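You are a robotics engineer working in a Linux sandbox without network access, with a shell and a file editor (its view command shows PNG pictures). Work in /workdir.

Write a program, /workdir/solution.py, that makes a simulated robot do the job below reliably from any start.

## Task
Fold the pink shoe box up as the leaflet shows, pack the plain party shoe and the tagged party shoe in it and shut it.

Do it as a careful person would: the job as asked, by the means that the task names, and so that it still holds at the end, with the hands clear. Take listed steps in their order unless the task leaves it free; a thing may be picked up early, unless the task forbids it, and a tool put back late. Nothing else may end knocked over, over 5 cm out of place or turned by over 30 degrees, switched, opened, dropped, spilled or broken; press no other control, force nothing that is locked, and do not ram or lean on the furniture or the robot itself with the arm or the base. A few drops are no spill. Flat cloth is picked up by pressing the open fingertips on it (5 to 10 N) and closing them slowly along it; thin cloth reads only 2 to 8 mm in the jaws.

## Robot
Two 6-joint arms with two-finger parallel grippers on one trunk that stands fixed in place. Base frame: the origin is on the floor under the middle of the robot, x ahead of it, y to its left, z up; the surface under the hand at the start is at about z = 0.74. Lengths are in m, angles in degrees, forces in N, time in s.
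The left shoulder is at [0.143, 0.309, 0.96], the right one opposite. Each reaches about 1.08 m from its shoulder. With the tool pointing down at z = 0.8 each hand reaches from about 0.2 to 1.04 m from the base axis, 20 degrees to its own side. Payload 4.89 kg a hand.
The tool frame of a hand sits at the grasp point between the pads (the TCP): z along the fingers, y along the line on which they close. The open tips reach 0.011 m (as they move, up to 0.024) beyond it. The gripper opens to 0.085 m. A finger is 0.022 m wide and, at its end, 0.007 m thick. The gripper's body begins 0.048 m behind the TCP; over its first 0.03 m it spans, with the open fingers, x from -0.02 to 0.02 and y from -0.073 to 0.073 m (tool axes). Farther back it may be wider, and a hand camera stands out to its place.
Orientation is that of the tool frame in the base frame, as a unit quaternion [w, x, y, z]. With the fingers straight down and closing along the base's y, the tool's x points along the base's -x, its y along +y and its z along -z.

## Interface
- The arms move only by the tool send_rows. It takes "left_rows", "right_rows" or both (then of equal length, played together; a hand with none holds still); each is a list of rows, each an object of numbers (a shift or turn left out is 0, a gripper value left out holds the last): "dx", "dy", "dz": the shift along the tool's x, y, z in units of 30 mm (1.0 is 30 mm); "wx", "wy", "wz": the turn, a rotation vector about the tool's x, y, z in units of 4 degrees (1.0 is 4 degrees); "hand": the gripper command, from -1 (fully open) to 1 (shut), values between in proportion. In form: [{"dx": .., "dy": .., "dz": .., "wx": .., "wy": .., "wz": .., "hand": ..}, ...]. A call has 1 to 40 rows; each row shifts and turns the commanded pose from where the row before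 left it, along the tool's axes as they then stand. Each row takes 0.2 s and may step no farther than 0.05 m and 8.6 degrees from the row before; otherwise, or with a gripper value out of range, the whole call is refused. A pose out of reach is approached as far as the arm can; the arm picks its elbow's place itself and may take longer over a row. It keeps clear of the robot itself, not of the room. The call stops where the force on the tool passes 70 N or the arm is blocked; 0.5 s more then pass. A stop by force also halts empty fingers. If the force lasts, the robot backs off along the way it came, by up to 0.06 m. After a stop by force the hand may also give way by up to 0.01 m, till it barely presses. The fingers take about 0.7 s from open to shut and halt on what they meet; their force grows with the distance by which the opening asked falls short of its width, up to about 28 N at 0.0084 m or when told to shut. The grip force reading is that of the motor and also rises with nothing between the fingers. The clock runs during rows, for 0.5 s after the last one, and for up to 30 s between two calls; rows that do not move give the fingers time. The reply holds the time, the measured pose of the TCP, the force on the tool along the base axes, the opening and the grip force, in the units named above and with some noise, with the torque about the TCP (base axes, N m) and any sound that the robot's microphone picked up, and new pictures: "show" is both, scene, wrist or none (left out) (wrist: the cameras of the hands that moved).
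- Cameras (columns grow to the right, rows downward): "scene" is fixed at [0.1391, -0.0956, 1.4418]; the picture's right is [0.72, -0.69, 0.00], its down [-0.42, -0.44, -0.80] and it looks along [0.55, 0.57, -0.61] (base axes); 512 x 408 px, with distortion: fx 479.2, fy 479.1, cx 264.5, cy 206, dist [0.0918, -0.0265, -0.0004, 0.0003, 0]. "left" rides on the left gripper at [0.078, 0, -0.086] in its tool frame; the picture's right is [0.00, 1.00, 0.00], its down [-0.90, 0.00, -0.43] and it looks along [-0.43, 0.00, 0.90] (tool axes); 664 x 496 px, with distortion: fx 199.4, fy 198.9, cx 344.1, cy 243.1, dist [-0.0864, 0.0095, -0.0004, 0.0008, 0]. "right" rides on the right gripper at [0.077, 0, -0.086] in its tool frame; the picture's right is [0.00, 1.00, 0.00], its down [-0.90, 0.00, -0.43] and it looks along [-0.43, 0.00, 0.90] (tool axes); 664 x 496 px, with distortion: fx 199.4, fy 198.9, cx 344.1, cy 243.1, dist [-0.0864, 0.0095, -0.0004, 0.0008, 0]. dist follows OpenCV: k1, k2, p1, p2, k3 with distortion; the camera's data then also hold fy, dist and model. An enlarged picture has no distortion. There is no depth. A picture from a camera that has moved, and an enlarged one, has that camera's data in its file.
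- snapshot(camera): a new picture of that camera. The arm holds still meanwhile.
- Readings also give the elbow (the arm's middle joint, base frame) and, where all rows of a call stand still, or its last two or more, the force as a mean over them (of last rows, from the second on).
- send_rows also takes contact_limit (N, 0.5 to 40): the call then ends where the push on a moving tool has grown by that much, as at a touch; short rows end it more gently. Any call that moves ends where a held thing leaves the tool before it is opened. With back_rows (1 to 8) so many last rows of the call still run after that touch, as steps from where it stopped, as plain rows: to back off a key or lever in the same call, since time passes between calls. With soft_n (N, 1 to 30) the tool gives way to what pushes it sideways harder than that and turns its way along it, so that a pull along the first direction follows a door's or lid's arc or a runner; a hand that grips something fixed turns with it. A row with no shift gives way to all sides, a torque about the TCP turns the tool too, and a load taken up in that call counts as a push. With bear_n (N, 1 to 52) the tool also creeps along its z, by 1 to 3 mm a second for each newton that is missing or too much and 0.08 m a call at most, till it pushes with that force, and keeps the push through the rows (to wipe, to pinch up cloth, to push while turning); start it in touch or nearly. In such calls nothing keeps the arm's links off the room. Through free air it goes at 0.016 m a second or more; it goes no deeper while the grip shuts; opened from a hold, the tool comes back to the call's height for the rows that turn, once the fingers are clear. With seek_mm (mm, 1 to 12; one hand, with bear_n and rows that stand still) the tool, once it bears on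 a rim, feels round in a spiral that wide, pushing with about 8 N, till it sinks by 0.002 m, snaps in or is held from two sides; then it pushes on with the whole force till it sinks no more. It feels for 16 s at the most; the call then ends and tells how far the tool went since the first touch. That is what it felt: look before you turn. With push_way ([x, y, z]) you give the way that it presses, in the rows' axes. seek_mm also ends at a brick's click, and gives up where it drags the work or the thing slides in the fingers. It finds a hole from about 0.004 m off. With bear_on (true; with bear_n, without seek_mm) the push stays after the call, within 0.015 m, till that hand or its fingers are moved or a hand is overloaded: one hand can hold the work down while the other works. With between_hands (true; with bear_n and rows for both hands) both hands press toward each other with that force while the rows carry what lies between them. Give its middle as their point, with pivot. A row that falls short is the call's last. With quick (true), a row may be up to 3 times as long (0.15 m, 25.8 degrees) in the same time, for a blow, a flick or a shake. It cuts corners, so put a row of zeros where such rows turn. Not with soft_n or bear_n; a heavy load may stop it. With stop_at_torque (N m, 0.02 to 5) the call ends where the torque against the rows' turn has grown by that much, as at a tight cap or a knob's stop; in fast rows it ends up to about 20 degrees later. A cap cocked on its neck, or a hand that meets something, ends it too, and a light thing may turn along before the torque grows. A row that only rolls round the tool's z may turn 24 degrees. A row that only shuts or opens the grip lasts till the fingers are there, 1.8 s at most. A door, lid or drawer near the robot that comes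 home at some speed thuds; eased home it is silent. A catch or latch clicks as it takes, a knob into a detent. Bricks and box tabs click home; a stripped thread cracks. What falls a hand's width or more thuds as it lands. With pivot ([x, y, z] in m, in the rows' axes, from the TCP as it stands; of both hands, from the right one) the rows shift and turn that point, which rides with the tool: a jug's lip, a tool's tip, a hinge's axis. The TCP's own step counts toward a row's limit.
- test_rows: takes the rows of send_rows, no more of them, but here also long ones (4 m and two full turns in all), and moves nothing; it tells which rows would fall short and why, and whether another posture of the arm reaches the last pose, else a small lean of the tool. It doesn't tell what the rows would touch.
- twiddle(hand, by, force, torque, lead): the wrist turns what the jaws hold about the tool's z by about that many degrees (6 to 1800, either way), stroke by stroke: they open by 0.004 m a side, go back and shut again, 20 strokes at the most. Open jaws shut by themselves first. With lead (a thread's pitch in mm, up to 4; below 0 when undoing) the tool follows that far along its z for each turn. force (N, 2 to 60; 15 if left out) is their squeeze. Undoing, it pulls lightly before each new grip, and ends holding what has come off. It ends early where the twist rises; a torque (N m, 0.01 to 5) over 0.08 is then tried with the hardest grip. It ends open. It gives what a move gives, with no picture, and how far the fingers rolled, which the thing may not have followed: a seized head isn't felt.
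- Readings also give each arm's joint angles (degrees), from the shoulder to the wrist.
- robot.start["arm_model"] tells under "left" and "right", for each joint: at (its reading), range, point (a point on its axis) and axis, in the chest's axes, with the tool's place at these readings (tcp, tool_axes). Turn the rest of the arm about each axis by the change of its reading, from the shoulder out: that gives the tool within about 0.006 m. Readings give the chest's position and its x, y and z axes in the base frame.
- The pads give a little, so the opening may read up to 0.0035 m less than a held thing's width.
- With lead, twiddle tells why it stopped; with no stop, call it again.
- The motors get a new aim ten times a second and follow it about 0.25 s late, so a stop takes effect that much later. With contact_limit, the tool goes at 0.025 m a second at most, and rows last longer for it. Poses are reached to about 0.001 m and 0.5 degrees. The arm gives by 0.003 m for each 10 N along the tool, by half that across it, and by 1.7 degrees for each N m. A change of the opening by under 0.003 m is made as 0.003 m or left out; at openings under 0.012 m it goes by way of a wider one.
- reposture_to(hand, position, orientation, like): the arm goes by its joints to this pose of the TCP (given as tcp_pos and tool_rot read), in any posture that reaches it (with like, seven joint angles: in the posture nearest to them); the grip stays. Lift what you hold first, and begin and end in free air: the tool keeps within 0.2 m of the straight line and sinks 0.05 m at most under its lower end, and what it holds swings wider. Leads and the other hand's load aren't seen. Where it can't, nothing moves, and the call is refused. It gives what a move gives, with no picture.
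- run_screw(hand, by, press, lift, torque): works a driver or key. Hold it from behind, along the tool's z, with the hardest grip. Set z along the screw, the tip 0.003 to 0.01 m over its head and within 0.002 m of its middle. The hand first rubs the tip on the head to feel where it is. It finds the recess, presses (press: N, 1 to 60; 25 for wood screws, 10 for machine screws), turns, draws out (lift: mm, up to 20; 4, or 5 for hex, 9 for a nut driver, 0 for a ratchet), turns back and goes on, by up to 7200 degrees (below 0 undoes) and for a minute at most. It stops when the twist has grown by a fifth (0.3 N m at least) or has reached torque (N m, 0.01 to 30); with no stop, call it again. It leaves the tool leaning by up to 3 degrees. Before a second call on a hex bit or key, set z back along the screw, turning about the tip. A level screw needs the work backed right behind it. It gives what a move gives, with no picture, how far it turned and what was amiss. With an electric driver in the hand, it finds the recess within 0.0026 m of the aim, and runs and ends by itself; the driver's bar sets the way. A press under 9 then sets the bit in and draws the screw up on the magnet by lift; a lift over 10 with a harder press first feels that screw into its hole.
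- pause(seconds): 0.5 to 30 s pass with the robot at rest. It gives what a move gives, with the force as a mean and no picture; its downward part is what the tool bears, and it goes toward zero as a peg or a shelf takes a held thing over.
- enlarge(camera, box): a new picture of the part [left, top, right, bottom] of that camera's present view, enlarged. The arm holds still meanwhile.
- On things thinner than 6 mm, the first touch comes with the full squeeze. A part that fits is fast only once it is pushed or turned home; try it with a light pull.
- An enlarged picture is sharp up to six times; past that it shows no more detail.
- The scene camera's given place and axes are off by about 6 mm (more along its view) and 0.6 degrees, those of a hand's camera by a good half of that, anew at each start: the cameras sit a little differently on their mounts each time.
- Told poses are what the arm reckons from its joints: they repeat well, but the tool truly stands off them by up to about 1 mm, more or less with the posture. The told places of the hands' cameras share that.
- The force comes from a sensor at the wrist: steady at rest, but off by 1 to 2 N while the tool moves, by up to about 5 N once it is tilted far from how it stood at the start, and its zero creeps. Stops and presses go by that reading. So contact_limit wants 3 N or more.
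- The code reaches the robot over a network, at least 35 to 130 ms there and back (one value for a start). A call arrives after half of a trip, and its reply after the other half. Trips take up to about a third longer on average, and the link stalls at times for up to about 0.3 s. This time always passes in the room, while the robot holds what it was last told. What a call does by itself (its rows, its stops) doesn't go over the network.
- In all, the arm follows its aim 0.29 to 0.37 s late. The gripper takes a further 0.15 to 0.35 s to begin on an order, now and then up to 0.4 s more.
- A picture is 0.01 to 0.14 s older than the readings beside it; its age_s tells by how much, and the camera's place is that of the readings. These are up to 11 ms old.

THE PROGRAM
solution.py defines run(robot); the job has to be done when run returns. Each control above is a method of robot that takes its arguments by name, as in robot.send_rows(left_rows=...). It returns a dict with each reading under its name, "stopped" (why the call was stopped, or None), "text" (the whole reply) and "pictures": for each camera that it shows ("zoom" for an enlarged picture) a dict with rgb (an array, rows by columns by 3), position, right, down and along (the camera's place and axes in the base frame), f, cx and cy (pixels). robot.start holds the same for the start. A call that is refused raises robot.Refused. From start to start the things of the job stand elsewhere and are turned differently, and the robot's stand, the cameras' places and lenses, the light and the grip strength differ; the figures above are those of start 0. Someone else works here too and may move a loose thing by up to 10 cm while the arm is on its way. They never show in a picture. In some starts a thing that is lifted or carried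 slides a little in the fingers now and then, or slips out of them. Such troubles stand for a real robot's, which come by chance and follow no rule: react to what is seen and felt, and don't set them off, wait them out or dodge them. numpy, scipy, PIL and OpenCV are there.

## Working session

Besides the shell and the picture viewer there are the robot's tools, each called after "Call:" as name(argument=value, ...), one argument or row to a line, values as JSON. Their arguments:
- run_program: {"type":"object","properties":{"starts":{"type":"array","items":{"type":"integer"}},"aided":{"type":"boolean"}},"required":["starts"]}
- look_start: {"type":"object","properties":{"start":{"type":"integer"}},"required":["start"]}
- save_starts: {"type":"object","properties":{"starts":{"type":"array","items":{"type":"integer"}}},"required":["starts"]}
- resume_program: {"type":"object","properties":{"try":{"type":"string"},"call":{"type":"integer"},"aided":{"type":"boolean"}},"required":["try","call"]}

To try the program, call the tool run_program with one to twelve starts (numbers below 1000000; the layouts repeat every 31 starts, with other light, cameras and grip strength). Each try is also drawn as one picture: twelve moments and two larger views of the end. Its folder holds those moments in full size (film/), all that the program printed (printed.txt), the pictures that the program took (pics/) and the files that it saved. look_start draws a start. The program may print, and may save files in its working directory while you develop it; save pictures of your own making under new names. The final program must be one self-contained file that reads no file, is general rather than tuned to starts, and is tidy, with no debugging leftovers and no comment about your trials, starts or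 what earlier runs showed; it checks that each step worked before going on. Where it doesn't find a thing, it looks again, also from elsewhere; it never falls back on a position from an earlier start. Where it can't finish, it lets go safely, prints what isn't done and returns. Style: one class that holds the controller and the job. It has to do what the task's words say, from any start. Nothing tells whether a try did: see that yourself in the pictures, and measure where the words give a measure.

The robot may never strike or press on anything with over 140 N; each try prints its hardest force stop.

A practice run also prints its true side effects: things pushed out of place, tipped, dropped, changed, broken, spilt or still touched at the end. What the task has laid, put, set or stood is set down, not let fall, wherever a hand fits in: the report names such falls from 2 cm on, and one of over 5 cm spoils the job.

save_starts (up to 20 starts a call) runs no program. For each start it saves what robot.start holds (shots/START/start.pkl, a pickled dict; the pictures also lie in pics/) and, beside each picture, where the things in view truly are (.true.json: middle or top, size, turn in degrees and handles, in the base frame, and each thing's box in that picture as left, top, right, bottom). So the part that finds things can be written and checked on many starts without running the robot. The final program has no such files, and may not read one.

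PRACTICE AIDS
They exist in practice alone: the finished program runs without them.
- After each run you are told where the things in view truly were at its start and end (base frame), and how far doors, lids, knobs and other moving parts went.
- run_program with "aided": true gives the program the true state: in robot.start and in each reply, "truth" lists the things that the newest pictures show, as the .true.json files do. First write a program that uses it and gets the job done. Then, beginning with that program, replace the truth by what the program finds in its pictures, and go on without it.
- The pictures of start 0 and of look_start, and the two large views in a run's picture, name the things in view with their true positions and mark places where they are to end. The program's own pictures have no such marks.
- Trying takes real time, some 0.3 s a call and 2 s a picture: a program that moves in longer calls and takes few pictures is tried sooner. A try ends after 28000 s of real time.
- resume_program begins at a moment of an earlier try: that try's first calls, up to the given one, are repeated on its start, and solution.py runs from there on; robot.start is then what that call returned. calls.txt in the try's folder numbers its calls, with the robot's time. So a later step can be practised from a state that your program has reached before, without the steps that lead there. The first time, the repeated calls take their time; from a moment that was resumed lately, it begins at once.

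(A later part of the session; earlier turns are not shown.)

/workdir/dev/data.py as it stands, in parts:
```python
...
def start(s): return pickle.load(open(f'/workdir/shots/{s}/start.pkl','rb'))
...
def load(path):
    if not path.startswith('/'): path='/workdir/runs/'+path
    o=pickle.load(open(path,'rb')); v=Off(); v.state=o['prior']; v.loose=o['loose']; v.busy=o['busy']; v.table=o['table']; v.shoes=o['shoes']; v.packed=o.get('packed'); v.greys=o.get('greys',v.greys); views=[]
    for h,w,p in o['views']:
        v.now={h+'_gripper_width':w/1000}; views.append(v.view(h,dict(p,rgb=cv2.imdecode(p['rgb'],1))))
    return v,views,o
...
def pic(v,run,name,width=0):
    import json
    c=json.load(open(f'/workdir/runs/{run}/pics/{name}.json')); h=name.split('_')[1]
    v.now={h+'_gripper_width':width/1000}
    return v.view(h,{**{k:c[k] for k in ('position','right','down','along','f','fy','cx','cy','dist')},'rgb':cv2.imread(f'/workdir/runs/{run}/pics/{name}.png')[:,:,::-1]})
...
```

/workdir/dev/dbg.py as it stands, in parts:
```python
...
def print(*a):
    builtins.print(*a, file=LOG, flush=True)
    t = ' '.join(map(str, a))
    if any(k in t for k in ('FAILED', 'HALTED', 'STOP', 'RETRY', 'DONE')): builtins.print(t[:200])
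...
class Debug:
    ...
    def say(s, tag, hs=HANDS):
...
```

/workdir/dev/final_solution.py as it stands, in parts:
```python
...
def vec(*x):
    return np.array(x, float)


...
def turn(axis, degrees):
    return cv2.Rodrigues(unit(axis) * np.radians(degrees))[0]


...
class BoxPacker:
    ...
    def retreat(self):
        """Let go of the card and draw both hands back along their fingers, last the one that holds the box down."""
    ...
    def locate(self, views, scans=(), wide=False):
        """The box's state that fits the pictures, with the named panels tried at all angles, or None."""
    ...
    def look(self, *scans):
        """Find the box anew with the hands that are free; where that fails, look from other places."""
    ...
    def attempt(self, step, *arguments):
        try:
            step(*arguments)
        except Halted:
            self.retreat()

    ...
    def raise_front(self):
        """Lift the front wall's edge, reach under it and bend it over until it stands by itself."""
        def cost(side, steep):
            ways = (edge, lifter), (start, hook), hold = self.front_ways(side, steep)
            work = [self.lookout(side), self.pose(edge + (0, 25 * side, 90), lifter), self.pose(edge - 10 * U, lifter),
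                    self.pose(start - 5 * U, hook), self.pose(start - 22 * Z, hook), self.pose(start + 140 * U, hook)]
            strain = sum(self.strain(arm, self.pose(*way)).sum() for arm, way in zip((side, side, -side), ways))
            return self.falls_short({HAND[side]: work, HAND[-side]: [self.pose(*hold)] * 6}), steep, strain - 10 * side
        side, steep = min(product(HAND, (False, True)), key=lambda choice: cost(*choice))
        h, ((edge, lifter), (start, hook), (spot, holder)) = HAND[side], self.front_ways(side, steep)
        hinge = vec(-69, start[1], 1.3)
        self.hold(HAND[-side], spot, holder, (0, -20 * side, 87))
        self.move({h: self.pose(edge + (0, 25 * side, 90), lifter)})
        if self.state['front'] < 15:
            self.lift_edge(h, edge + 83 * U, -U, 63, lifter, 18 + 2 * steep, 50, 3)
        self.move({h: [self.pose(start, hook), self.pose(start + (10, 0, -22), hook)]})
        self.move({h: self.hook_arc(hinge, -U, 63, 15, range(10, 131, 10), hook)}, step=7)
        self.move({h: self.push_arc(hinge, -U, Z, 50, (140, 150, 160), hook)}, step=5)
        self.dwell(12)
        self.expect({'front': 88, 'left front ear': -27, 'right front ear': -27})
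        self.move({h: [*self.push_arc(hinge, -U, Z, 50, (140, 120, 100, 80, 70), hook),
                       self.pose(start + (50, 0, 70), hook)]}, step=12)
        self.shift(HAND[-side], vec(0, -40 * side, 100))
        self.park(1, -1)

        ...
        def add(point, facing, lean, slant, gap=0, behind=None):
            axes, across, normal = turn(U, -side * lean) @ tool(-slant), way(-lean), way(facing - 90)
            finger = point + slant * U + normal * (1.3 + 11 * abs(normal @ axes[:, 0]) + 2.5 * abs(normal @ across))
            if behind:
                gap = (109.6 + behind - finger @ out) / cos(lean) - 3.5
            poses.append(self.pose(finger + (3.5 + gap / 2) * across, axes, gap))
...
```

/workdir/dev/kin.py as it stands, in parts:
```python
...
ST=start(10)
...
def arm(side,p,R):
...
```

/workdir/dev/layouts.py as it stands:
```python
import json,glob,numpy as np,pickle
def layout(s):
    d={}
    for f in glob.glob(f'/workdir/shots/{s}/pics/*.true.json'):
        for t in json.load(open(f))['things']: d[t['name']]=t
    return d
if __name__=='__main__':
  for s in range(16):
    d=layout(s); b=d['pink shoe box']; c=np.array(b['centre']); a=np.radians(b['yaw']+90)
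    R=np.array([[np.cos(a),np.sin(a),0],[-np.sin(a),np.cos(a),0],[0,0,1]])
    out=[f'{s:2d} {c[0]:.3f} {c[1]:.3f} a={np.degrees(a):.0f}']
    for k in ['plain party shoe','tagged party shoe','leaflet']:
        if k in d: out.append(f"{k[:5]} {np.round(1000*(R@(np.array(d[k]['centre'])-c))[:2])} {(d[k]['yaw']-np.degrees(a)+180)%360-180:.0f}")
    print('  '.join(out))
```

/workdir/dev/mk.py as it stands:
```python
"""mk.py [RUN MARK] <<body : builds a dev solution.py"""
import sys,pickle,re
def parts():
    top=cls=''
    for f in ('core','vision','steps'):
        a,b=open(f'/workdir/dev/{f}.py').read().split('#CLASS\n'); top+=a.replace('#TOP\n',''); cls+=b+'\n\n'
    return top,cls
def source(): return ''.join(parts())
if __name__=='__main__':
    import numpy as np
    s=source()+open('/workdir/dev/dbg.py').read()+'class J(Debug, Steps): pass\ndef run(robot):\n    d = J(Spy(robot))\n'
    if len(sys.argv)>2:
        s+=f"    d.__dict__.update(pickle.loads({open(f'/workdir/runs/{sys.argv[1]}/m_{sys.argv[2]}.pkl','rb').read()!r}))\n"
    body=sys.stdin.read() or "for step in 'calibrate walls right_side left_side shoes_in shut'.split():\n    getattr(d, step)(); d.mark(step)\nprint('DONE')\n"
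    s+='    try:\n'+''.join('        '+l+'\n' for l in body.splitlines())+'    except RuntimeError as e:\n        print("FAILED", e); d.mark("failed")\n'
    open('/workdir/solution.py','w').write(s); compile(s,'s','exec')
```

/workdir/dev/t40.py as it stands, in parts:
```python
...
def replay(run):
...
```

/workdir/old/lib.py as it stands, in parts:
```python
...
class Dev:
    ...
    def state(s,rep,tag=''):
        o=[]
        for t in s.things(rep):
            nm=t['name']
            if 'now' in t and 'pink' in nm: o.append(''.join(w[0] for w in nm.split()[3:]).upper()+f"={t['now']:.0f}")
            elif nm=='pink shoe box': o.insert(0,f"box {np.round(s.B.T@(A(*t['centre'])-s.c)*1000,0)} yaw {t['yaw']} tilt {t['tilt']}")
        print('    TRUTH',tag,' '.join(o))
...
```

```bash
cd /workdir; for s in 431 59 90 121 86 51; do echo == $s; grep -E "arrange|HALTED|RETRY|front|NEAR|STOP|short" runs/123_start$s/log.txt | cut -c1-330; done; sed -n '/=== front/,$p' runs/123_start431/log.txt | cut -c1-200
```

```text
== 431
front 1 True
[42] front bent |l [-30 80 33] F[-18 -3 26] w0.0 err[-4 -0 7] |r [54 22 3] F[ 3 -1 38] w0.0 err[4 1 0]
=== front [47] t=99
arrange (630, 10, -45) [399.4 388.8  -4. ] -156.2 -> [408.4 364.8 -23.5] -70.4 [75.  36.2] 0
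arrange (630, 10, -45) [408.1 365.2 -23.4] -70.6 -> [411.1 359.2 -23.1] -70.3 [79.3 33.2] 0
[69] NEAR right 46 (135.0, -590.0, 182.0)
== 59
front 1 True
[43] front bent |l [-30 80 34] F[-17 -1 23] w0.0 err[-5 0 7] |r [54 21 4] F[ 3 -5 39] w0.0 err[ 4 1 -0]
=== front [48] t=106
arrange (630, 10, -45) [400.2 388.5  -3.8] -155.2 -> [406.2 367.5 -24.6] -72.7 [74.1 35.6] 0
arrange (630, 10, -45) [404.8 368.6 -24.2] -73.2 -> [404.8 368.6 -25.2] -73.0 [73.3 34.9] 0
[70] NEAR right 51 (127.0, -589.0, 181.0)
== 90
front 1 True
[43] front bent |l [-29 80 33] F[-14 2 26] w0.0 err[-4 0 7] |r [54 23 4] F[ 6 -1 38] w0.0 err[5 1 0]
=== front [48] t=103
arrange (630, 10, -45) [399.  387.3  -3.6] -162.2 -> [405.  369.3 -25.1] -73.6 [70.3 35.5] 0
arrange (630, 10, -45) [406.8 370.8 -24.2] -74.2 -> [406.8 367.8 -24.7] -73.8 [71.1 34.9] 0
[70] NEAR right 50 (128.0, -586.0, 181.0)
== 121
front 1 True
[42] front bent |l [-29 81 34] F[-16 -2 27] w0.0 err[-4 1 8] |r [54 22 3] F[ 2 -4 38] w0.0 err[ 4 1 -0]
=== front [47] t=102
arrange (630, 10, -45) [400.6 388.1  -3.8] -153.5 -> [409.6 361.1 -23.3] -69.8 [78.8 34.1] 0
arrange (630, 10, -45) [409.1 362.  -23. ] -70.0 -> [409.1 362.  -23.5] -69.9 [78.2 34.1] 0
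[69] NEAR right 44 (137.0, -592.0, 183.0)
== 86
front 1 True
[43] front bent |l [-29 81 33] F[-15 -0 24] w0.0 err[-4 1 7] |r [56 21 3] F[ 4 -1 38] w0.0 err[ 5 1 -0]
=== front [48] t=106
arrange (630, 10, -45) [376.4 467.6  10.6] -624.4 -> [409.4 437.6 -14.9] -77.9 [80.  36.7] 0
arrange (630, 10, -45) [408.3 437.9 -15. ] -78.0 -> [408.3 437.9 -15. ] -78.0 [80.3 36.2] 0
[70] NEAR right 78 (261.0, -515.0, 142.0)
== 51
front -1 False
[41] front bent |l [ 53 -19 3] F[ 5 -2 40] w0.0 err[3 1 0] |r [-29 -85 29] F[-12 -1 10] w0.0 err[-4 0 5]
[42] HALTED |l [ 53 -19 3] F[ 5 -1 41] w0.0 err[3 1 0] |r [-102 -85 69] F[ 1 0 -1] w0.0 ## right hand out of reach, approached as far as the arm can: row 12 (row 12: the arm would meet the other arm; short by 0.008 m and 0.0 degrees)
=== front [51] t=105
arrange (630, 10, -45) [372.3 429.3  23.9] -1429.9 -> [408.3 435.3 -15.1] -79.1 [54.4 36.8] 0
arrange (630, 10, -45) [407.9 435.9 -14.8] -79.1 -> [407.9 435.9 -15.3] -79.0 [54.1 36.5] 0
[73] NEAR right 78 (258.0, -474.0, 142.0)
=== front [47] t=99
[49] look 697/742 min0.91 d[-0. 0.] ERR[-0.5 -0.1] -0.0 F=88(87)
[51] look 667/707 min0.91 d[-0.1 -0.1] ERR[-0.6 -0.2] -0.0
[51] shoe 1.58 [152.1 286.3 0. 2.4 0. ] ERRplain[-0.8 1.8 0. ] -3 t0
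[51] shoe 1.42 [ 209.8 -277.6 0. 16.8 0. ] ERRtagge[0.3 0.2 0. ] 4 t0
arrange (630, 10, -45) [399.4 388.8  -4. ] -156.2 -> [408.4 364.8 -23.5] -70.4 [75.  36.2] 0
[52] |l [-46 35 120] F[-1 1 -1] w53.6
[54] look 456/499 min0.90 d[0.3 0.1] ERR[-0.3 -0.1] 0.0
[55] |l [-71 35 34] F[-1 1 -0] w53.6
[56] |l [-60 35 32] F[-1 0 -0] w2.8
[57] |l [-70 34 35] F[-0 -0 -0] w2.8
[58] |l [-70 35 34] F[ 0 -1 0] w26.0
[59] |l [-73 35 104] F[-0 0 0] w26.0
[60]
[62] look 761/780 min0.97 d[-0.4 0.2] ERR[-0.9 -0.2] 0.6
arrange (630, 10, -45) [408.1 365.2 -23.4] -70.6 -> [411.1 359.2 -23.1] -70.3 [79.3 33.2] 0
[63] |l [-76 35 123] F[-1 -0 1] w35.1
[65] look 609/640 min0.92 d[0.5 0.1] ERR[-0.4 -0.1] 0.7
[66] |l [-70 35 33] F[-0 -1 1] w35.1
[67] |l [-70 35 32] F[ 0 -0 1] w2.8
[68] |r [ 284 -141 150] F[-1 2 0] w0.0
[69] |l [-73 66 112] F[-0 -1 -0] w2.8
[69] NEAR right 46 (135.0, -590.0, 182.0)
[70] |r [284 -58 40] F[-1 2 0] w0.0
[71] |l [-70 35 32] F[-1 0 0] w3.2
[72] |l [-70 35 33] F[-0 -0 1] w56.4
[73] |l [-74 35 103] F[-0 -1 -0] w56.4
[74] |l [-14 -20 99] F[ 0 -1 1] w0.0
[75] |l [-14 -20 32] F[ 0 -1 1] w0.0
[76] |l [-14 -20 12] F[1 0 6] w0.0
[78] |r [ 22 -59 215] F[0 2 0] w0.0
[80] |r [243 -60 133] F[-0 0 0] w0.0
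[81] |l [-15 -22 108] F[ 0 -1 0] w0.0 err[-1 -3 -9]
[82] |l [-10 205 100] F[ 0 -1 1] w0.0
[83] |l [-10 205 33] F[-0 -1 2] w0.0
[84] |l [ -9 204 11] F[ 0 -1 1] w0.0
[86] |r [-15 -42 175] F[-1 1 1] w0.0
[87] |r [ 33 -30 41] F[-1 1 2] w0.0
[88] |r [ 26 -30 33] F[12 -6 26] w0.0 err[ 6 -0 16]
[89] back bent |l [ -9 205 7] F[-1 -7 36] w0.0 |r [ 20 -30 25] F[ 2 -2 11] w0.0 err[1 0 7]
[90] |r [ 90 -251 191] F[-1 1 -0] w0.0
[91] |l [ -9 205 106] F[ 0 -1 1] w0.0 err[ 1 0 -11]
[92]
[94] look 749/781 min0.95 d[-5.9 3.9] ERR[-0.8 -0.3] -0.2 B=95
=== walls [94] t=208
DONE
```

```bash
cd /workdir; ls runs/122_start431/pics | grep png | tr '\n' ' '; ls runs/122_start431/film; sed -n 18,72p runs/122_start431/calls.txt | tr '\n' ';'; echo; sed -n 18,72p runs/123_start431/calls.txt | tr '\n' ';'; cat dev/data.py
```

```text
000_left.png 000_right.png 000_scene.png 002_left.png 003_right.png 006_left.png 008_left.png 011_left.png 015_right.png 017_right.png 020_right.png 028_left.png 029_right.png 034_left.png 061_left.png 062_right.png 063_left.png 064_right.png 067_left.png 068_right.png 077_left.png 078_right.png 080_left.png 081_right.png 097_left.png 098_right.png 101_left.png 102_right.png 109_left.png 110_right.png 112_left.png 113_right.png 120_left.png 121_right.png 00_0s.png
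01_15s.png
02_28s.png
03_46s.png
04_57s.png
05_70s.png
06_92s.png
07_106s.png
08_119s.png
09_142s.png
10_162s.png
11_177s.png
18 35.3 s test_rows;19 35.4 s test_rows;20 35.4 s test_rows;21 35.5 s test_rows;22 38.4 s send_rows;23 38.4 s snapshot;24 38.5 s snapshot;25 40.2 s send_rows;26 41.1 s send_rows;27 43.4 s send_rows;28 43.5 s snapshot;29 46.2 s send_rows;30 49.2 s send_rows;31 50.8 s send_rows;32 51.7 s send_rows;33 54.2 s send_rows;34 55.7 s send_rows;35 57.0 s send_rows;36 58.3 s send_rows;37 63.8 s send_rows;38 67.4 s pause;39 70.1 s send_rows;40 71.8 s send_rows;41 77.3 s send_rows;42 79.2 s send_rows;43 91.7 s pause;44 95.2 s send_rows;45 96.8 s send_rows;46 100.6 s send_rows;47 100.6 s snapshot;48 100.7 s snapshot;49 101.2 s snapshot;50 101.2 s snapshot;51 106.0 s send_rows;52 106.1 s snapshot;53 106.2 s snapshot;54 108.2 s send_rows;55 109.7 s send_rows;56 112.6 s send_rows;57 114.1 s send_rows;58 115.4 s send_rows;59 118.9 s send_rows;60 118.9 s snapshot;61 119.0 s snapshot;62 122.9 s send_rows;63 122.9 s snapshot;64 123.0 s snapshot;65 125.0 s send_rows;66 127.1 s send_rows;67 130.4 s send_rows;68 133.9 s send_rows;69 135.7 s send_rows;70 137.2 s send_rows;71 138.8 s send_rows;72 140.0 s send_rows;
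18 35.4 s test_rows;19 35.4 s test_rows;20 35.5 s test_rows;21 35.6 s test_rows;22 38.5 s send_rows;23 38.5 s snapshot;24 38.6 s snapshot;25 40.3 s send_rows;26 41.2 s send_rows;27 43.5 s send_rows;28 43.5 s snapshot;29 47.1 s send_rows;30 49.2 s send_rows;31 50.7 s send_rows;32 51.6 s send_rows;33 54.1 s send_rows;34 55.6 s send_rows;35 56.9 s send_rows;36 62.4 s send_rows;37 66.0 s pause;38 68.7 s send_rows;39 70.4 s send_rows;40 76.0 s send_rows;41 77.9 s send_rows;42 90.5 s pause;43 94.0 s send_rows;44 95.5 s send_rows;45 99.3 s send_rows;46 99.3 s snapshot;47 99.4 s snapshot;48 100.0 s snapshot;49 100.0 s snapshot;50 100.5 s snapshot;51 100.5 s snapshot;52 105.4 s send_rows;53 105.4 s snapshot;54 105.5 s snapshot;55 107.5 s send_rows;56 109.0 s send_rows;57 111.9 s send_rows;58 113.4 s send_rows;59 115.7 s send_rows;60 119.2 s send_rows;61 119.2 s snapshot;62 119.3 s snapshot;63 123.1 s send_rows;64 123.2 s snapshot;65 123.2 s snapshot;66 125.2 s send_rows;67 127.3 s send_rows;68 130.7 s send_rows;69 134.3 s send_rows;70 136.6 s send_rows;71 140.0 s send_rows;72 141.5 s send_rows;import sys,pickle,glob; sys.path.insert(0,'/workdir/dev')
import numpy as np, cv2
from mk import source
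from layouts import layout
NS={}; exec(source(),NS); globals().update({k:v for k,v in NS.items() if not k.startswith('__')})
np.set_printoptions(precision=1, suppress=True, linewidth=220)
def start(s): return pickle.load(open(f'/workdir/shots/{s}/start.pkl','rb'))
def grid(ims,cols,W=498):
    ims=[cv2.resize(i,(W,int(W*i.shape[0]/i.shape[1])),interpolation=cv2.INTER_AREA) for i in ims]; H=max(i.shape[0] for i in ims)
    ims=[np.pad(i,((0,H-i.shape[0]),(0,0),(0,0))) for i in ims]; ims+=[ims[0]*0]*(-len(ims)%cols)
    cv2.imwrite('/workdir/pics/w.png',np.vstack([np.hstack(ims[i:i+cols]) for i in range(0,len(ims),cols)]))
class Off(Steps):
    def __init__(s): s.greys={h:[] for h in HANDS}
    def move(s,*a,**k): pass
    def park(s,*a): pass
    def note(s,views,scans,state,counts): s.got=state; s.counts=counts
    def note_slip(s,h,view,place,best,score): s.score=score
    def note_shoe(s,views,score,place): s.got=place; s.score=score
def load(path):
    if not path.startswith('/'): path='/workdir/runs/'+path
    o=pickle.load(open(path,'rb')); v=Off(); v.state=o['prior']; v.loose=o['loose']; v.busy=o['busy']; v.table=o['table']; v.shoes=o['shoes']; v.packed=o.get('packed'); v.greys=o.get('greys',v.greys); views=[]
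    for h,w,p in o['views']:
        v.now={h+'_gripper_width':w/1000}; views.append(v.view(h,dict(p,rgb=cv2.imdecode(p['rgb'],1))))
    return v,views,o
def draw(v,state,view,k=2,crop=True,dots=True,reach=3):
    im=cv2.resize(np.ascontiguousarray(view['rgb'][:,:,::-1]),None,fx=k,fy=k,interpolation=cv2.INTER_CUBIC)
    P,N,_=v.shape(state); px=v.faces(state,view,P,N)
    if dots:
        for p in px: cv2.circle(im,tuple(np.int32(((p+.5)*k-.5)*4)),3,(255,255,0),-1,shift=2)
        for p in v.match(state,view,reach)[1]: cv2.circle(im,tuple(np.int32(((p+.5)*k-.5)*4)),5,(0,255,0),-1,shift=2)
    if crop:
        lo=np.clip(px.min(0)-15,0,None); hi=np.minimum(px.max(0)+15,(664,400)); lo,hi=np.int32(lo*k),np.int32(hi*k); im=im[lo[1]:hi[1],lo[0]:hi[0]]
    return im
def abbr(n): return ''.join(w[0] for w in n.split()).upper()
def pic(v,run,name,width=0):
    import json
    c=json.load(open(f'/workdir/runs/{run}/pics/{name}.json')); h=name.split('_')[1]
    v.now={h+'_gripper_width':width/1000}
    return v.view(h,{**{k:c[k] for k in ('position','right','down','along','f','fy','cx','cy','dist')},'rgb':cv2.imread(f'/workdir/runs/{run}/pics/{name}.png')[:,:,::-1]})
def shoe_im(v,w,pl,k=4,r=70):
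    im=cv2.resize(np.ascontiguousarray(w['rgb'][:,:,::-1]),None,fx=k,fy=k,interpolation=cv2.INTER_CUBIC)
    im=np.uint8(255*(im/255)**.6)
    for c,P in zip(((0,255,0),(0,0,255),(255,255,0)),SHOE.values()):
        for q in v.shoe_pixels(w,pl[None],P)[0]: cv2.circle(im,tuple(np.int32((q+.5)*k)),2,c,-1)
    c=np.int32(v.see(v.state,w,pl[:3]+20*Z)*k); r*=k
    return np.pad(im,((r,r),(r,r),(0,0)))[c[1]:c[1]+2*r,c[0]:c[0]+2*r]
```

View /workdir/runs/122_start431/film.png

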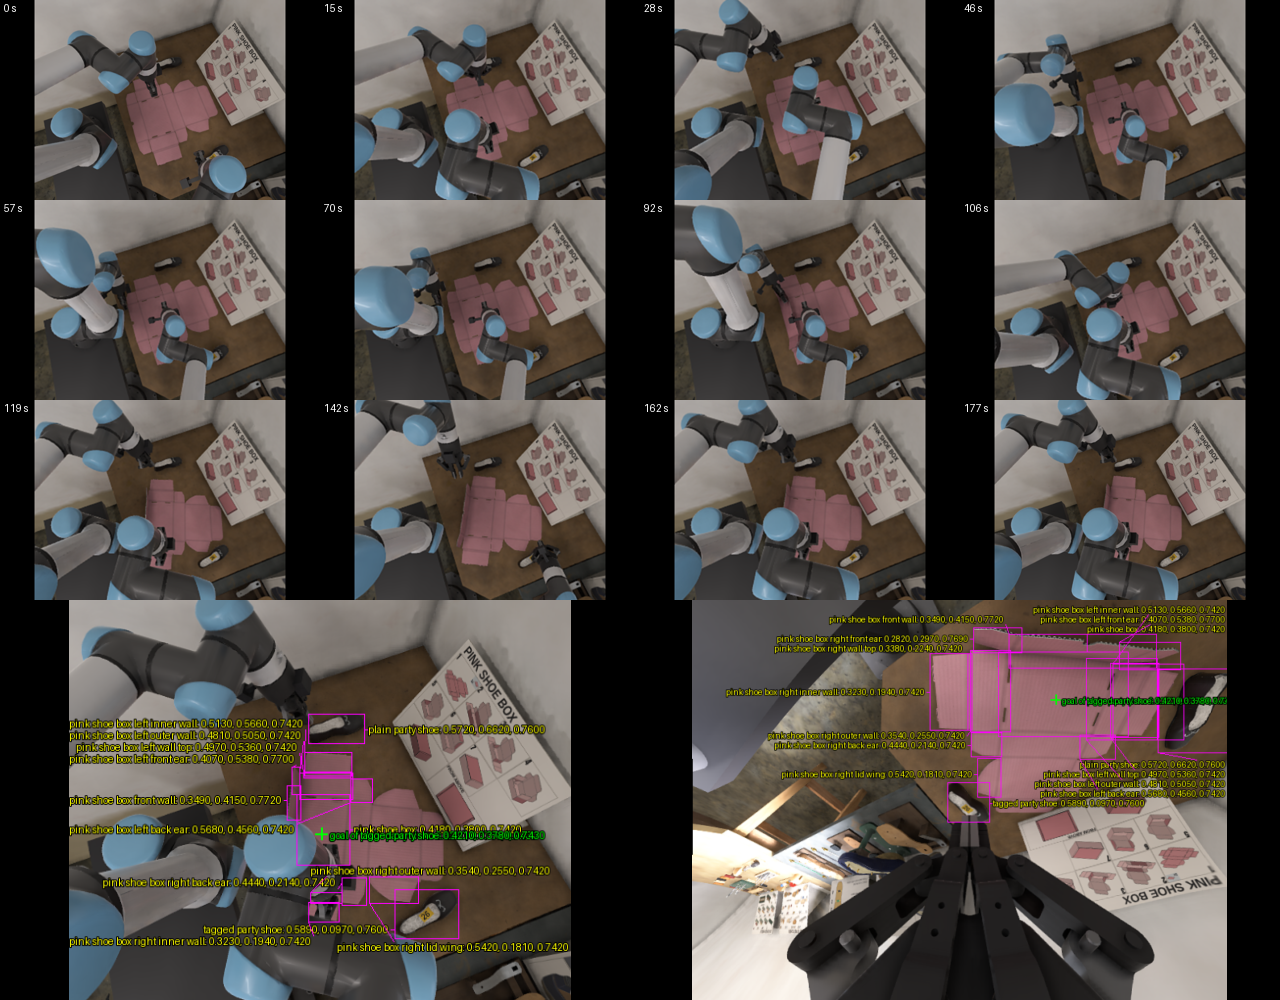

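```bash
cd /workdir/dev; python3 - <<'EOF'
from t40 import *
v=replay('122_start431'); print({k:np.round(x) for k,x in v.table.items() if k!='axes'})
v.state.update(x=408,y=365,angle=-24,front=87); v.loose={'front','left front ear','right front ear'}
for a,b in (('061_left','062_right'),('063_left','064_right'),('077_left','078_right'),('080_left','081_right'),('097_left','098_right')):
    st=v.locate([pic(v,'122_start431',n) for n in (a,b)],('front',),wide=True)
    print(a,None if not st else {k:round(st[k],1) for k in ('x','y','angle','front')})
    if a=='080_left': keep=st
pickle.dump(dict(state=keep or v.state,loose=v.loose,busy=set(),table=v.table,shoes=v.shoes,packed=None,greys=v.greys),open('/workdir/runs/122_start431/m_x.pkl','wb'))
EOF
cd ..; python3 dev/mk.py 122_start431 x <<'EOF'
builtins.print(robot.start['text'][:900]); d.say('at')
d.retreat(); d.look('front'); d.verbose = True
d.attempt(d.raise_back)
EOF
```

```text
1 1.5 [571.4 664.1 740.  357.6   0. ]
-1 1.46 [588.4  97.3 740.   13.6   0. ]
{'angle': np.float64(1.0), 'front': np.float64(-172.0), 'back': np.float64(496.0), 'left': np.float64(448.0), 'right': np.float64(-396.0), 'origin': array([398., 392., 740.])}
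061_left {'x': np.float64(398.8), 'y': np.float64(388.6), 'angle': np.float64(-3.9), 'front': np.float64(88.9)}
063_left {'x': np.float64(398.8), 'y': np.float64(388.6), 'angle': np.float64(-4.0), 'front': np.float64(88.9)}
077_left {'x': np.float64(410.2), 'y': np.float64(362.0), 'angle': np.float64(-23.0), 'front': np.float64(87.5)}
080_left {'x': np.float64(410.7), 'y': np.float64(362.1), 'angle': np.float64(-23.0), 'front': np.float64(87.1)}
097_left {'x': np.float64(417.1), 'y': np.float64(380.0), 'angle': np.float64(-26.8), 'front': np.float64(75.6)}
```

Call:
resume_program(
  try="122_start431",
  call=69,
  aided=true,
)

```text
start 431: the program ran to its end; ended at 162 s after 17 calls; force stops 0; side effects: none; picture: runs/124_start431/film.png
truly, at the start (base frame, m): pink shoe box middle [0.398, 0.392, 0.741], turned -93.0 degrees; plain party shoe middle [0.572, 0.662, 0.76], turned 1.0 degrees; pink shoe box inside top [0.402, 0.392, 0.743], turned -93.0 degrees; tagged party shoe middle [0.589, 0.097, 0.76], turned 9.0 degrees; pink shoe box left outer wall middle [0.406, 0.532, 0.741], turned to 0.0 degrees (shut 90.0, open 0.0); pink shoe box left wall top middle [0.408, 0.567, 0.741], turned to 0.0 degrees (shut 90.0, open 0.0); pink shoe box left back ear middle [0.505, 0.522, 0.741], turned to 0.0 degrees (shut 90.0, open 0.0); pink shoe box back wall middle [0.499, 0.386, 0.741], turned to -0.0 degrees (shut 90.0, open 0.0); pink shoe box left front ear middle [0.307, 0.534, 0.741], turned to -0.0 degrees (shut 90.0, open 0.0); pink shoe box front wall middle [0.298, 0.398, 0.741], turned to 0.0 degrees (shut 90.0, open 0.0); pink shoe box left inner wall middle [0.41, 0.601, 0.741], turned to 0.0 degrees (shut 90.0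, open 0.0); pink shoe box right inner wall middle [0.386, 0.183, 0.741], turned to 0.0 degrees (shut 90.0, open 0.0); pink shoe box right wall top middle [0.388, 0.217, 0.741], turned to 0.0 degrees (shut 90.0, open 0.0); pink shoe box right back ear middle [0.489, 0.25, 0.741], turned to 0.0 degrees (shut 90.0, open 0.0); pink shoe box left lid wing middle [0.606, 0.501, 0.741], turned to 0.0 degrees (shut 90.0, open 0.0); pink shoe box lid middle [0.597, 0.38, 0.741], turned to -0.0 degrees (shut 90.0, open 0.0)
truly, at the end (base frame, m): pink shoe box middle [0.417, 0.38, 0.742], turned -117.0 degrees; plain party shoe middle [0.572, 0.662, 0.76], turned 1.0 degrees; pink shoe box inside top [0.42, 0.378, 0.743], turned -117.0 degrees; tagged party shoe middle [0.589, 0.097, 0.76], turned 9.0 degrees; pink shoe box left front ear middle [0.406, 0.537, 0.77], turned to -7.5 degrees (shut 90.0, open 0.0); pink shoe box left wall top middle [0.495, 0.536, 0.742], turned to 0.4 degrees (shut 90.0, open 0.0); pink shoe box left outer wall middle [0.48, 0.505, 0.742], turned to -0.1 degrees (shut 90.0, open 0.0); pink shoe box right wall top middle [0.338, 0.224, 0.742], turned to 0.5 degrees (shut 90.0, open 0.0); pink shoe box left inner wall middle [0.511, 0.567, 0.742], turned to 0.5 degrees (shut 90.0, open 0.0); pink shoe box right inner wall middle [0.323, 0.193, 0.742], turned to 0.6 degrees (shut 90.0, open 0.0); pink shoe box right back ear middle [0.444, 0.214, 0.742], turned to 0.2 degrees (shut 90.0, open 0.0); pink shoe box right outer wall middle [0.354, 0.255, 0.742], turned to 0.1 degrees (shut 90.0, open 0.0); pink shoe box right front ear middle [0.282, 0.296, 0.769], turned to -12.5 degrees (shut 90.0, open 0.0); pink shoe box front wall middle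 [0.348, 0.415, 0.772], turned to 74.9 degrees (shut 90.0, open 0.0); pink shoe box left back ear middle [0.567, 0.457, 0.742], turned to 0.6 degrees (shut 90.0, open 0.0); pink shoe box right lid wing middle [0.542, 0.182, 0.742], turned to 0.1 degrees (shut 90.0, open 0.0)
truly, parts that move: pink shoe box left outer wall turns from 90 (shut) to 0 (open) degrees: 0 at the start, -0.1 to 5 on the way, -0.1 at the end; pink shoe box left wall top turns from 90 (shut) to 0 (open) degrees: 0 at the start, 0 to 2.3 on the way, 0.4 at the end; pink shoe box left back ear turns from 90 (shut) to 0 (open) degrees: 0 at the start, 0 to 0.6 on the way, 0.6 at the end; pink shoe box back wall turns from 90 (shut) to 0 (open) degrees: -0 at the start, -0.1 to 0.8 on the way, 0.1 at the end; pink shoe box left front ear turns from 90 (shut) to 0 (open) degrees: -0 at the start, -18.9 to -0 on the way, -7.5 at the end; pink shoe box front wall turns from 90 (shut) to 0 (open) degrees: 0 at the start, 0 to 146 on the way, 74.9 at the end; pink shoe box left inner wall turns from 90 (shut) to 0 (open) degrees: 0 at the start, 0 to 1.9 on the way, 0.5 at the end; pink shoe box right inner wall turns from 90 (shut) to 0 (open) degrees: 0 at the start, 0 to 0.6 on the way, 0.6 at the end
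clock: 135.7
left_tcp_pos: [0.3701, 0.4622, 0.8738]
left_tool_rot: [0.166, 0.808, 0.549, -0.136]
left_force: [-0.4, -1.2, -0.3]
left_ft_torque: [0.29, -0.05, 0.05]
left_gripper_width: 0.0028
left_gripper_force: 22.2
left_joint angles: [-46.7, -9.8, 0.0, 139.6, 109.9, 74.9, -161.0]
left_elbow: [0.0158, 0.3629, 1.3789]
right_tcp_pos: [0.6235, 0.1351, 0.8362]
right_tool_rot: [-0.168, 0.592, 0.678, 0.401]
right_force: [0.1, 2.3, 0.3]
right_ft_torque: [-0.22, 0.0, -0.07]
right_gripper_width: 0.0
right_gripper_force: 21.7
right_joint angles: [24.3, 48.0, 0.0, 97.6, 186.1, 54.8, 120.0]
right_elbow: [0.3449, -0.284, 1.245]
right joints allow a turn about the tool's z of: [50.0, -290.0]
the right forearm leant on something, up to 49 N
chest position: [-0.0002, 0.0, 0.9599]
chest axes: [[1.0, 0.0, 0.0002], [0.0, 1.0, -0.0002], [-0.0002, 0.0002, 1.0]]
hardest press of base, trunk or arm so far: 36 
[0] at |l [-73 67 112] F[ 0 -1 -0] w2.8 |r [ 283 -107 81] F[-1 2 0] w0.0 STOP in row 7 (right hand): the arm was blocked; the commanded pose is now the measured one
[13] HALTED |l [-91 35 85] F[ 0 -1 1] w35.1 ## left hand out of reach, approached as far as the arm can: row 3 (row 3: the arm would meet the robot's body; short by 0.018 m and 0.0 degrees)
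```

```bash
cd /workdir/dev; cat > /tmp/a.py <<'EOF'
from kin import *
import json
AM=ST['arm_model']['right']
print({k:(np.round(v,3).tolist() if k!='range' else v) for k,v in AM.items()})
def fk(q):
    pts=np.array(AM['point'],float); ax=np.array(AM['axis'],float); tcp=np.array(AM['tcp'],float)
    for i in range(len(q)):
        Rm=turn(ax[i],q[i]-AM['at'][i]); o=pts[i].copy()
        pts[i+1:]=(pts[i+1:]-o)@Rm.T+o; ax[i+1:]=ax[i+1:]@Rm.T; tcp=(tcp-o)@Rm.T+o
    return 1000*(pts+(0,0,.96)),ax,1000*(tcp+(0,0,.96))
P,A,T=fk([24.3, 48.0, 0.0, 97.6, 186.1, 54.8, 120.0]); print(P,A.round(2),T)
from scipy.spatial.transform import Rotation as Ro
w,x,y,z=[-0.168, 0.592, 0.678, 0.401]
pts,rad,m=arm(-1,vec(623.5,135.1,836.2)[None],Ro.from_quat([x,y,z,w]).as_matrix()[None]); print(np.c_[pts[0],rad][:30])
EOF
PYTHONPATH=.:$PYTHONPATH python3 /tmp/a.py; ls ../shots | tr '\n' ' '; python3 - <<'EOF'
import json,glob
for s in (28,338,369):
    for f in glob.glob(f'/workdir/shots/{s}/**/*.true.json',recursive=True):
        t=json.load(open(f)); t=t['things'] if isinstance(t,dict) else t
        for x in t:
            if 'pink' not in x['name']: print(s,f[-22:],{k:x[k] for k in x if k in('name','centre','size','yaw','foot_top_z')})
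EOF
```

```text
0 1 10 11 12 13 14 15 2 3 311 312 313 314 315 316 317 318 319 320 321 322 323 324 325 326 327 328 329 330 341 342 343 344 345 346 347 348 349 350 351 352 353 354 355 356 357 358 359 360 372 373 374 375 376 377 378 379 380 381 382 383 384 385 386 387 388 389 391 392 4 5 6 7 8 9 Traceback (most recent call last):
  File "/tmp/a.py", line 4, in <module>
    print({k:(np.round(v,3).tolist() if k!='range' else v) for k,v in AM.items()})
              ~~~~~~~~^^^^^
    return _wrapfunc(a, 'round', decimals=decimals, out=out)
    return _wrapit(obj, method, *args, **kwds)
    result = getattr(arr, method)(*args, **kwds)
numpy._core._exceptions._UFuncOutputCastingError: Cannot cast ufunc 'multiply' output from dtype('float64') to dtype('bool') with casting rule 'same_kind'
```

```bash
cd /workdir/dev; sed -i '/^print({k:(np.round/d' /tmp/a.py; PYTHONPATH=.:$PYTHONPATH python3 /tmp/a.py;  python3 - <<'EOF'
import json,glob
seen=set()
for s in (0,310+1,341,372):
    for f in glob.glob(f'/workdir/shots/{s}/**/*.true.json',recursive=True):
        t=json.load(open(f)); t=t['things'] if isinstance(t,dict) else t
        for x in t:
            if 'pink' not in x['name'] and (s,x['name']) not in seen: seen.add((s,x['name'])); print(s,{k:x[k] for k in x if k in('name','centre','size','yaw','foot_top_z')})
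EOF
ls ../runs/124_start431/film ../runs/124_start431/pics | tr '\n' ' '
```

```text
[[  60.  -420.   960. ]
 [   3.2 -294.2  960. ]
 [   3.2 -294.2  960. ]
 [   nan    nan    nan]
 [   nan    nan    nan]
 [   nan    nan    nan]
 [   nan    nan    nan]] [[ 0.   0.   1. ]
 [-0.4  0.9  0. ]
 [ 0.   0.   0. ]
 [ nan  nan  nan]
 [ nan  nan  nan]
 [ nan  nan  nan]
 [ nan  nan  nan]] [nan nan nan]
[[   3.1 -294.3  960.    58. ]
 [  74.9 -261.7 1031.2   58. ]
 [ 146.8 -229.2 1102.3   58. ]
 [ 218.7 -196.6 1173.5   58. ]
 [ 290.5 -164.1 1244.7   58. ]
 [ 290.5 -164.1 1244.7   62. ]
 [ 304.  -193.9 1244.7   62. ]
 [ 317.6 -223.8 1244.7   62. ]
 [ 331.1 -253.6 1244.7   62. ]
 [ 344.6 -283.4 1244.7   62. ]
 [ 344.6 -283.4 1244.7   45. ]
 [ 395.2 -260.5 1163.9   45. ]
 [ 445.7 -237.6 1083.1   45. ]
 [ 496.3 -214.7 1002.4   45. ]
 [ 546.9 -191.8  921.6   45. ]
 [ 563.4 -228.2  921.6   48. ]
 [ 546.1 -190.2  921.6   48. ]
 [ 528.9 -152.2  921.6   48. ]
 [ 511.7 -114.2  921.6   48. ]
 [ 494.5  -76.1  921.6   48. ]
 [ 494.5  -76.1  921.6   45. ]
 [ 511.8  -68.3  937.9   45. ]
 [ 529.1  -60.4  954.1   45. ]
 [ 546.4  -52.6  970.4   45. ]
 [ 563.7  -44.8  986.6   45. ]
 [ 553.8  -74.5 1011.5   45. ]
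 [ 566.2  -37.3  980.4   45. ]
 [ 578.5   -0.2  949.3   45. ]
 [ 590.9   37.   918.3   45. ]
 [ 603.2   74.2  887.2   45. ]]
0 {'name': 'plain party shoe', 'centre': [0.742, 0.73, 0.76], 'size': [0.167, 0.06, 0.04], 'yaw': 25.0, 'foot_top_z': [0.74, 0.78]}
0 {'name': 'tagged party shoe', 'centre': [0.647, 0.184, 0.76], 'size': [0.167, 0.06, 0.04], 'yaw': 17.0, 'foot_top_z': [0.74, 0.78]}
0 {'name': 'leather sole', 'centre': [0.775, -0.055, 0.782], 'size': [0.237, 0.084, 0.044], 'yaw': 180.0, 'foot_top_z': [0.76, 0.804]}
0 {'name': 'unsoled court shoe', 'centre': [0.775, -0.179, 0.83], 'size': [0.237, 0.083, 0.132], 'yaw': -180.0, 'foot_top_z': [0.764, 0.896]}
0 {'name': 'sole rest', 'centre': [0.775, -0.03, 0.77], 'size': [0.24, 0.14, 0.06], 'yaw': -180.0, 'foot_top_z': [0.74, 0.8]}
0 {'name': 'steel shank', 'centre': [0.815, 0.023, 0.779], 'size': [0.131, 0.025, 0.039], 'yaw': 180.0, 'foot_top_z': [0.76, 0.799]}
311 {'name': 'plain party shoe', 'centre': [1.01, -0.059, 0.76], 'size': [0.167, 0.06, 0.04], 'yaw': -57.0, 'foot_top_z': [0.74, 0.78]}
311 {'name': 'tagged party shoe', 'centre': [0.654, -0.375, 0.76], 'size': [0.167, 0.06, 0.04], 'yaw': -24.0, 'foot_top_z': [0.74, 0.78]}
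311 {'name': 'steel shank', 'centre': [0.557, -0.595, 0.779], 'size': [0.131, 0.025, 0.039], 'yaw': 135.0, 'foot_top_z': [0.76, 0.799]}
311 {'name': 'leather sole', 'centre': [0.474, -0.622, 0.782], 'size': [0.237, 0.084, 0.044], 'yaw': 135.0, 'foot_top_z': [0.76, 0.804]}
311 {'name': 'sole rest', 'centre': [0.491, -0.605, 0.77], 'size': [0.24, 0.14, 0.06], 'yaw': 135.0, 'foot_top_z': [0.74, 0.8]}
341 {'name': 'plain party shoe', 'centre': [0.742, 0.73, 0.76], 'size': [0.167, 0.06, 0.04], 'yaw': 25.0, 'foot_top_z': [0.74, 0.78]}
341 {'name': 'tagged party shoe', 'centre': [0.647, 0.184, 0.76], 'size': [0.167, 0.06, 0.04], 'yaw': 17.0, 'foot_top_z': [0.74, 0.78]}
341 {'name': 'leather sole', 'centre': [0.775, -0.055, 0.782], 'size': [0.237, 0.084, 0.044], 'yaw': 180.0, 'foot_top_z': [0.76, 0.804]}
341 {'name': 'sole rest', 'centre': [0.775, -0.03, 0.77], 'size': [0.24, 0.14, 0.06], 'yaw': -180.0, 'foot_top_z': [0.74, 0.8]}
341 {'name': 'steel shank', 'centre': [0.815, 0.023, 0.779], 'size': [0.131, 0.025, 0.039], 'yaw': 180.0, 'foot_top_z': [0.76, 0.799]}
372 {'name': 'plain party shoe', 'centre': [0.742, 0.73, 0.76], 'size': [0.167, 0.06, 0.04], 'yaw': 25.0, 'foot_top_z': [0.74, 0.78]}
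372 {'name': 'tagged party shoe', 'centre': [0.647, 0.184, 0.76], 'size': [0.167, 0.06, 0.04], 'yaw': 17.0, 'foot_top_z': [0.74, 0.78]}
372 {'name': 'leather sole', 'centre': [0.775, -0.055, 0.782], 'size': [0.237, 0.084, 0.044], 'yaw': 180.0, 'foot_top_z': [0.76, 0.804]}
372 {'name': 'sole rest', 'centre': [0.775, -0.03, 0.77], 'size': [0.24, 0.14, 0.06], 'yaw': -180.0, 'foot_top_z': [0.74, 0.8]}
../runs/124_start431/film: 00_0s.png 01_15s.png 02_28s.png 03_41s.png 04_52s.png 05_64s.png 06_92s.png 07_106s.png 08_119s.png 09_134s.png 10_152s.png 11_162s.png  ../runs/124_start431/pics: 098_left.json 098_left.png 099_right.json 099_right.png 102_left.json 102_left.png 103_right.json 103_right.png <string>:29: RuntimeWarning: invalid value encountered in divide
```

```bash
cd /workdir; grep -h -E "^ *H " runs/*/log.txt runs/*/printed.txt 2>/dev/null | tail -12 | cut -c1-260; grep -l -E "^ *H " runs/*/log.txt runs/*/printed.txt | tail -3; echo; grep -h "NEAR" runs/11[5-9]*/log.txt runs/123*/log.txt | sort -k4 -n | head -50
```

```text
   H base[ 0. 17. 64.] LIW[-13. 220.  14.]1.6 FW[-70.  23. 102.]79.4 BW[101.  21.  52.]-0.1 RLW[209. -90.  73.]0.2 TF[293.  28.  29.]0.0 L[198.  26.  41.]-0.2 w4.0
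   H base[-1. -0. 17.] LIW[ -2. 208.  21.]1.3 FW[-69.  -1.  34.]101.3 BW[98. -1. 39.]2.2 RLW[ 194. -121.   67.]7.4 TF[284.  -1.  90.]-0.7 L[193.   0.  65.]1.6 w3.3
   H base[-1. 10. 69.] LIW[  0. 211.  13.]1.5 FW[-72.  21. 105.]79.3 BW[100.   7.  60.]0.0 RLW[ 200. -111.   88.]0.2 TF[293.   2.  43.]0.0 w2.6
   H base[-1. 17. 90.] LIW[  2. 212.  16.]2.0 FW[-72.  33. 126.]77.4 BW[99. 11. 78.]-0.2 RLW[ 198. -105.  116.]0.2 TF[291.  -1.  56.]0.0 L[197.   6.  67.]0.0 w2.6
   H base[-0. 20. 88.] LIW[ -4. 216.  16.]2.1 FW[-72.  34. 125.]77.6 BW[99. 17. 75.]-0.2 RLW[202. -97. 110.]0.2 TF[291.  11.  49.]-0.2 L[197.  14.  62.]-0.3 w3.3
   H base[-2. -0. 18.] LIW[ -4. 209.  21.]1.3 FW[-69.  -1.  33.]103.4 BW[95.  1. 43.]1.9 RLW[ 192. -119.   73.]5.5 TF[281.   2.  98.]-1.3 L[190.   1.  71.]1.2 w3.3
   H base[-1. 18. 90.] LIW[  0. 214.  16.]2.0 FW[-72.  34. 126.]76.8 BW[99. 13. 78.]-0.1 RLW[ 199. -101.  116.]0.1 TF[292.   4.  56.]0.0 L[197.   9.  67.]0.0 w2.9
   H base[-1. 18. 90.] LIW[  0. 214.  16.]2.1 FW[-72.  34. 126.]76.9 BW[99. 13. 78.]-0.1 RLW[ 199. -101.  116.]0.1 TF[292.   4.  56.]0.0 L[197.   9.  67.]0.0 w2.9
   H base[-2.  1. 19.] LIW[ -4. 210.  21.]1.3 FW[-69.   1.  33.]102.7 BW[97.  1. 44.]1.8 RLW[ 193. -118.   74.]2.3 TF[282.   3. 100.]0.0 L[191.   2.  72.]1.1 w3.2
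   H base[-0. 19. 89.] LIW[ -0. 215.  16.]2.1 FW[-73.  35. 125.]76.7 BW[100.  15.  78.]-0.2 RLW[ 200. -100.  115.]0.1 TF[292.   7.  55.]0.0 w2.9
   H base[-0. 19. 89.] LIW[ -0. 215.  16.]2.1 FW[-73.  35. 125.]76.7 BW[100.  15.  77.]-0.2 RLW[ 200. -100.  115.]0.1 TF[292.   7.  55.]0.0 L[198.  10.  66.]0.0 w2.9
   H base[-2.  1. 18.] LIW[ -4. 211.  21.]1.3 FW[-70.   2.  33.]102.4 BW[96.  2. 44.]1.8 RLW[ 193. -117.   73.]2.5 TF[281.   4. 100.]0.0 L[191.   3.  72.]1.1 w3.2
runs/062_start2/log.txt
runs/103_start0/log.txt
runs/104_start0/log.txt

[66] NEAR right 37 (96.0, -583.0, 182.0)
[69] NEAR right 44 (137.0, -592.0, 183.0)
[68] NEAR right 46 (152.0, -570.0, 180.0)
[69] NEAR right 46 (135.0, -590.0, 182.0)
[68] NEAR right 49 (128.0, -591.0, 182.0)
[70] NEAR right 50 (128.0, -586.0, 181.0)
[70] NEAR right 51 (127.0, -589.0, 181.0)
[135] NEAR right 56 (68.0, -578.0, 212.0)
[114] NEAR right 60 (61.0, -638.0, 216.0)
[138] NEAR right 61 (60.0, -640.0, 217.0)
[146] NEAR right 64 (74.0, -592.0, 220.0)
[134] NEAR right 69 (164.0, -595.0, 225.0)
[145] NEAR right 70 (122.0, -614.0, 226.0)
[351] NEAR right 70 (64.0, -532.0, 115.0)
[358] NEAR right 70 (64.0, -536.0, 83.0)
[316] NEAR right 74 (180.0, -473.0, 138.0)
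[68] NEAR right 77 (263.0, -509.0, 141.0)
[73] NEAR right 77 (259.0, -474.0, 141.0)
[92] NEAR right 77 (259.0, -509.0, 141.0)
[70] NEAR right 78 (261.0, -515.0, 142.0)
[73] NEAR right 78 (258.0, -474.0, 142.0)
[113] NEAR right 88 (179.0, -588.0, 244.0)
[137] NEAR right 89 (178.0, -588.0, 245.0)
```

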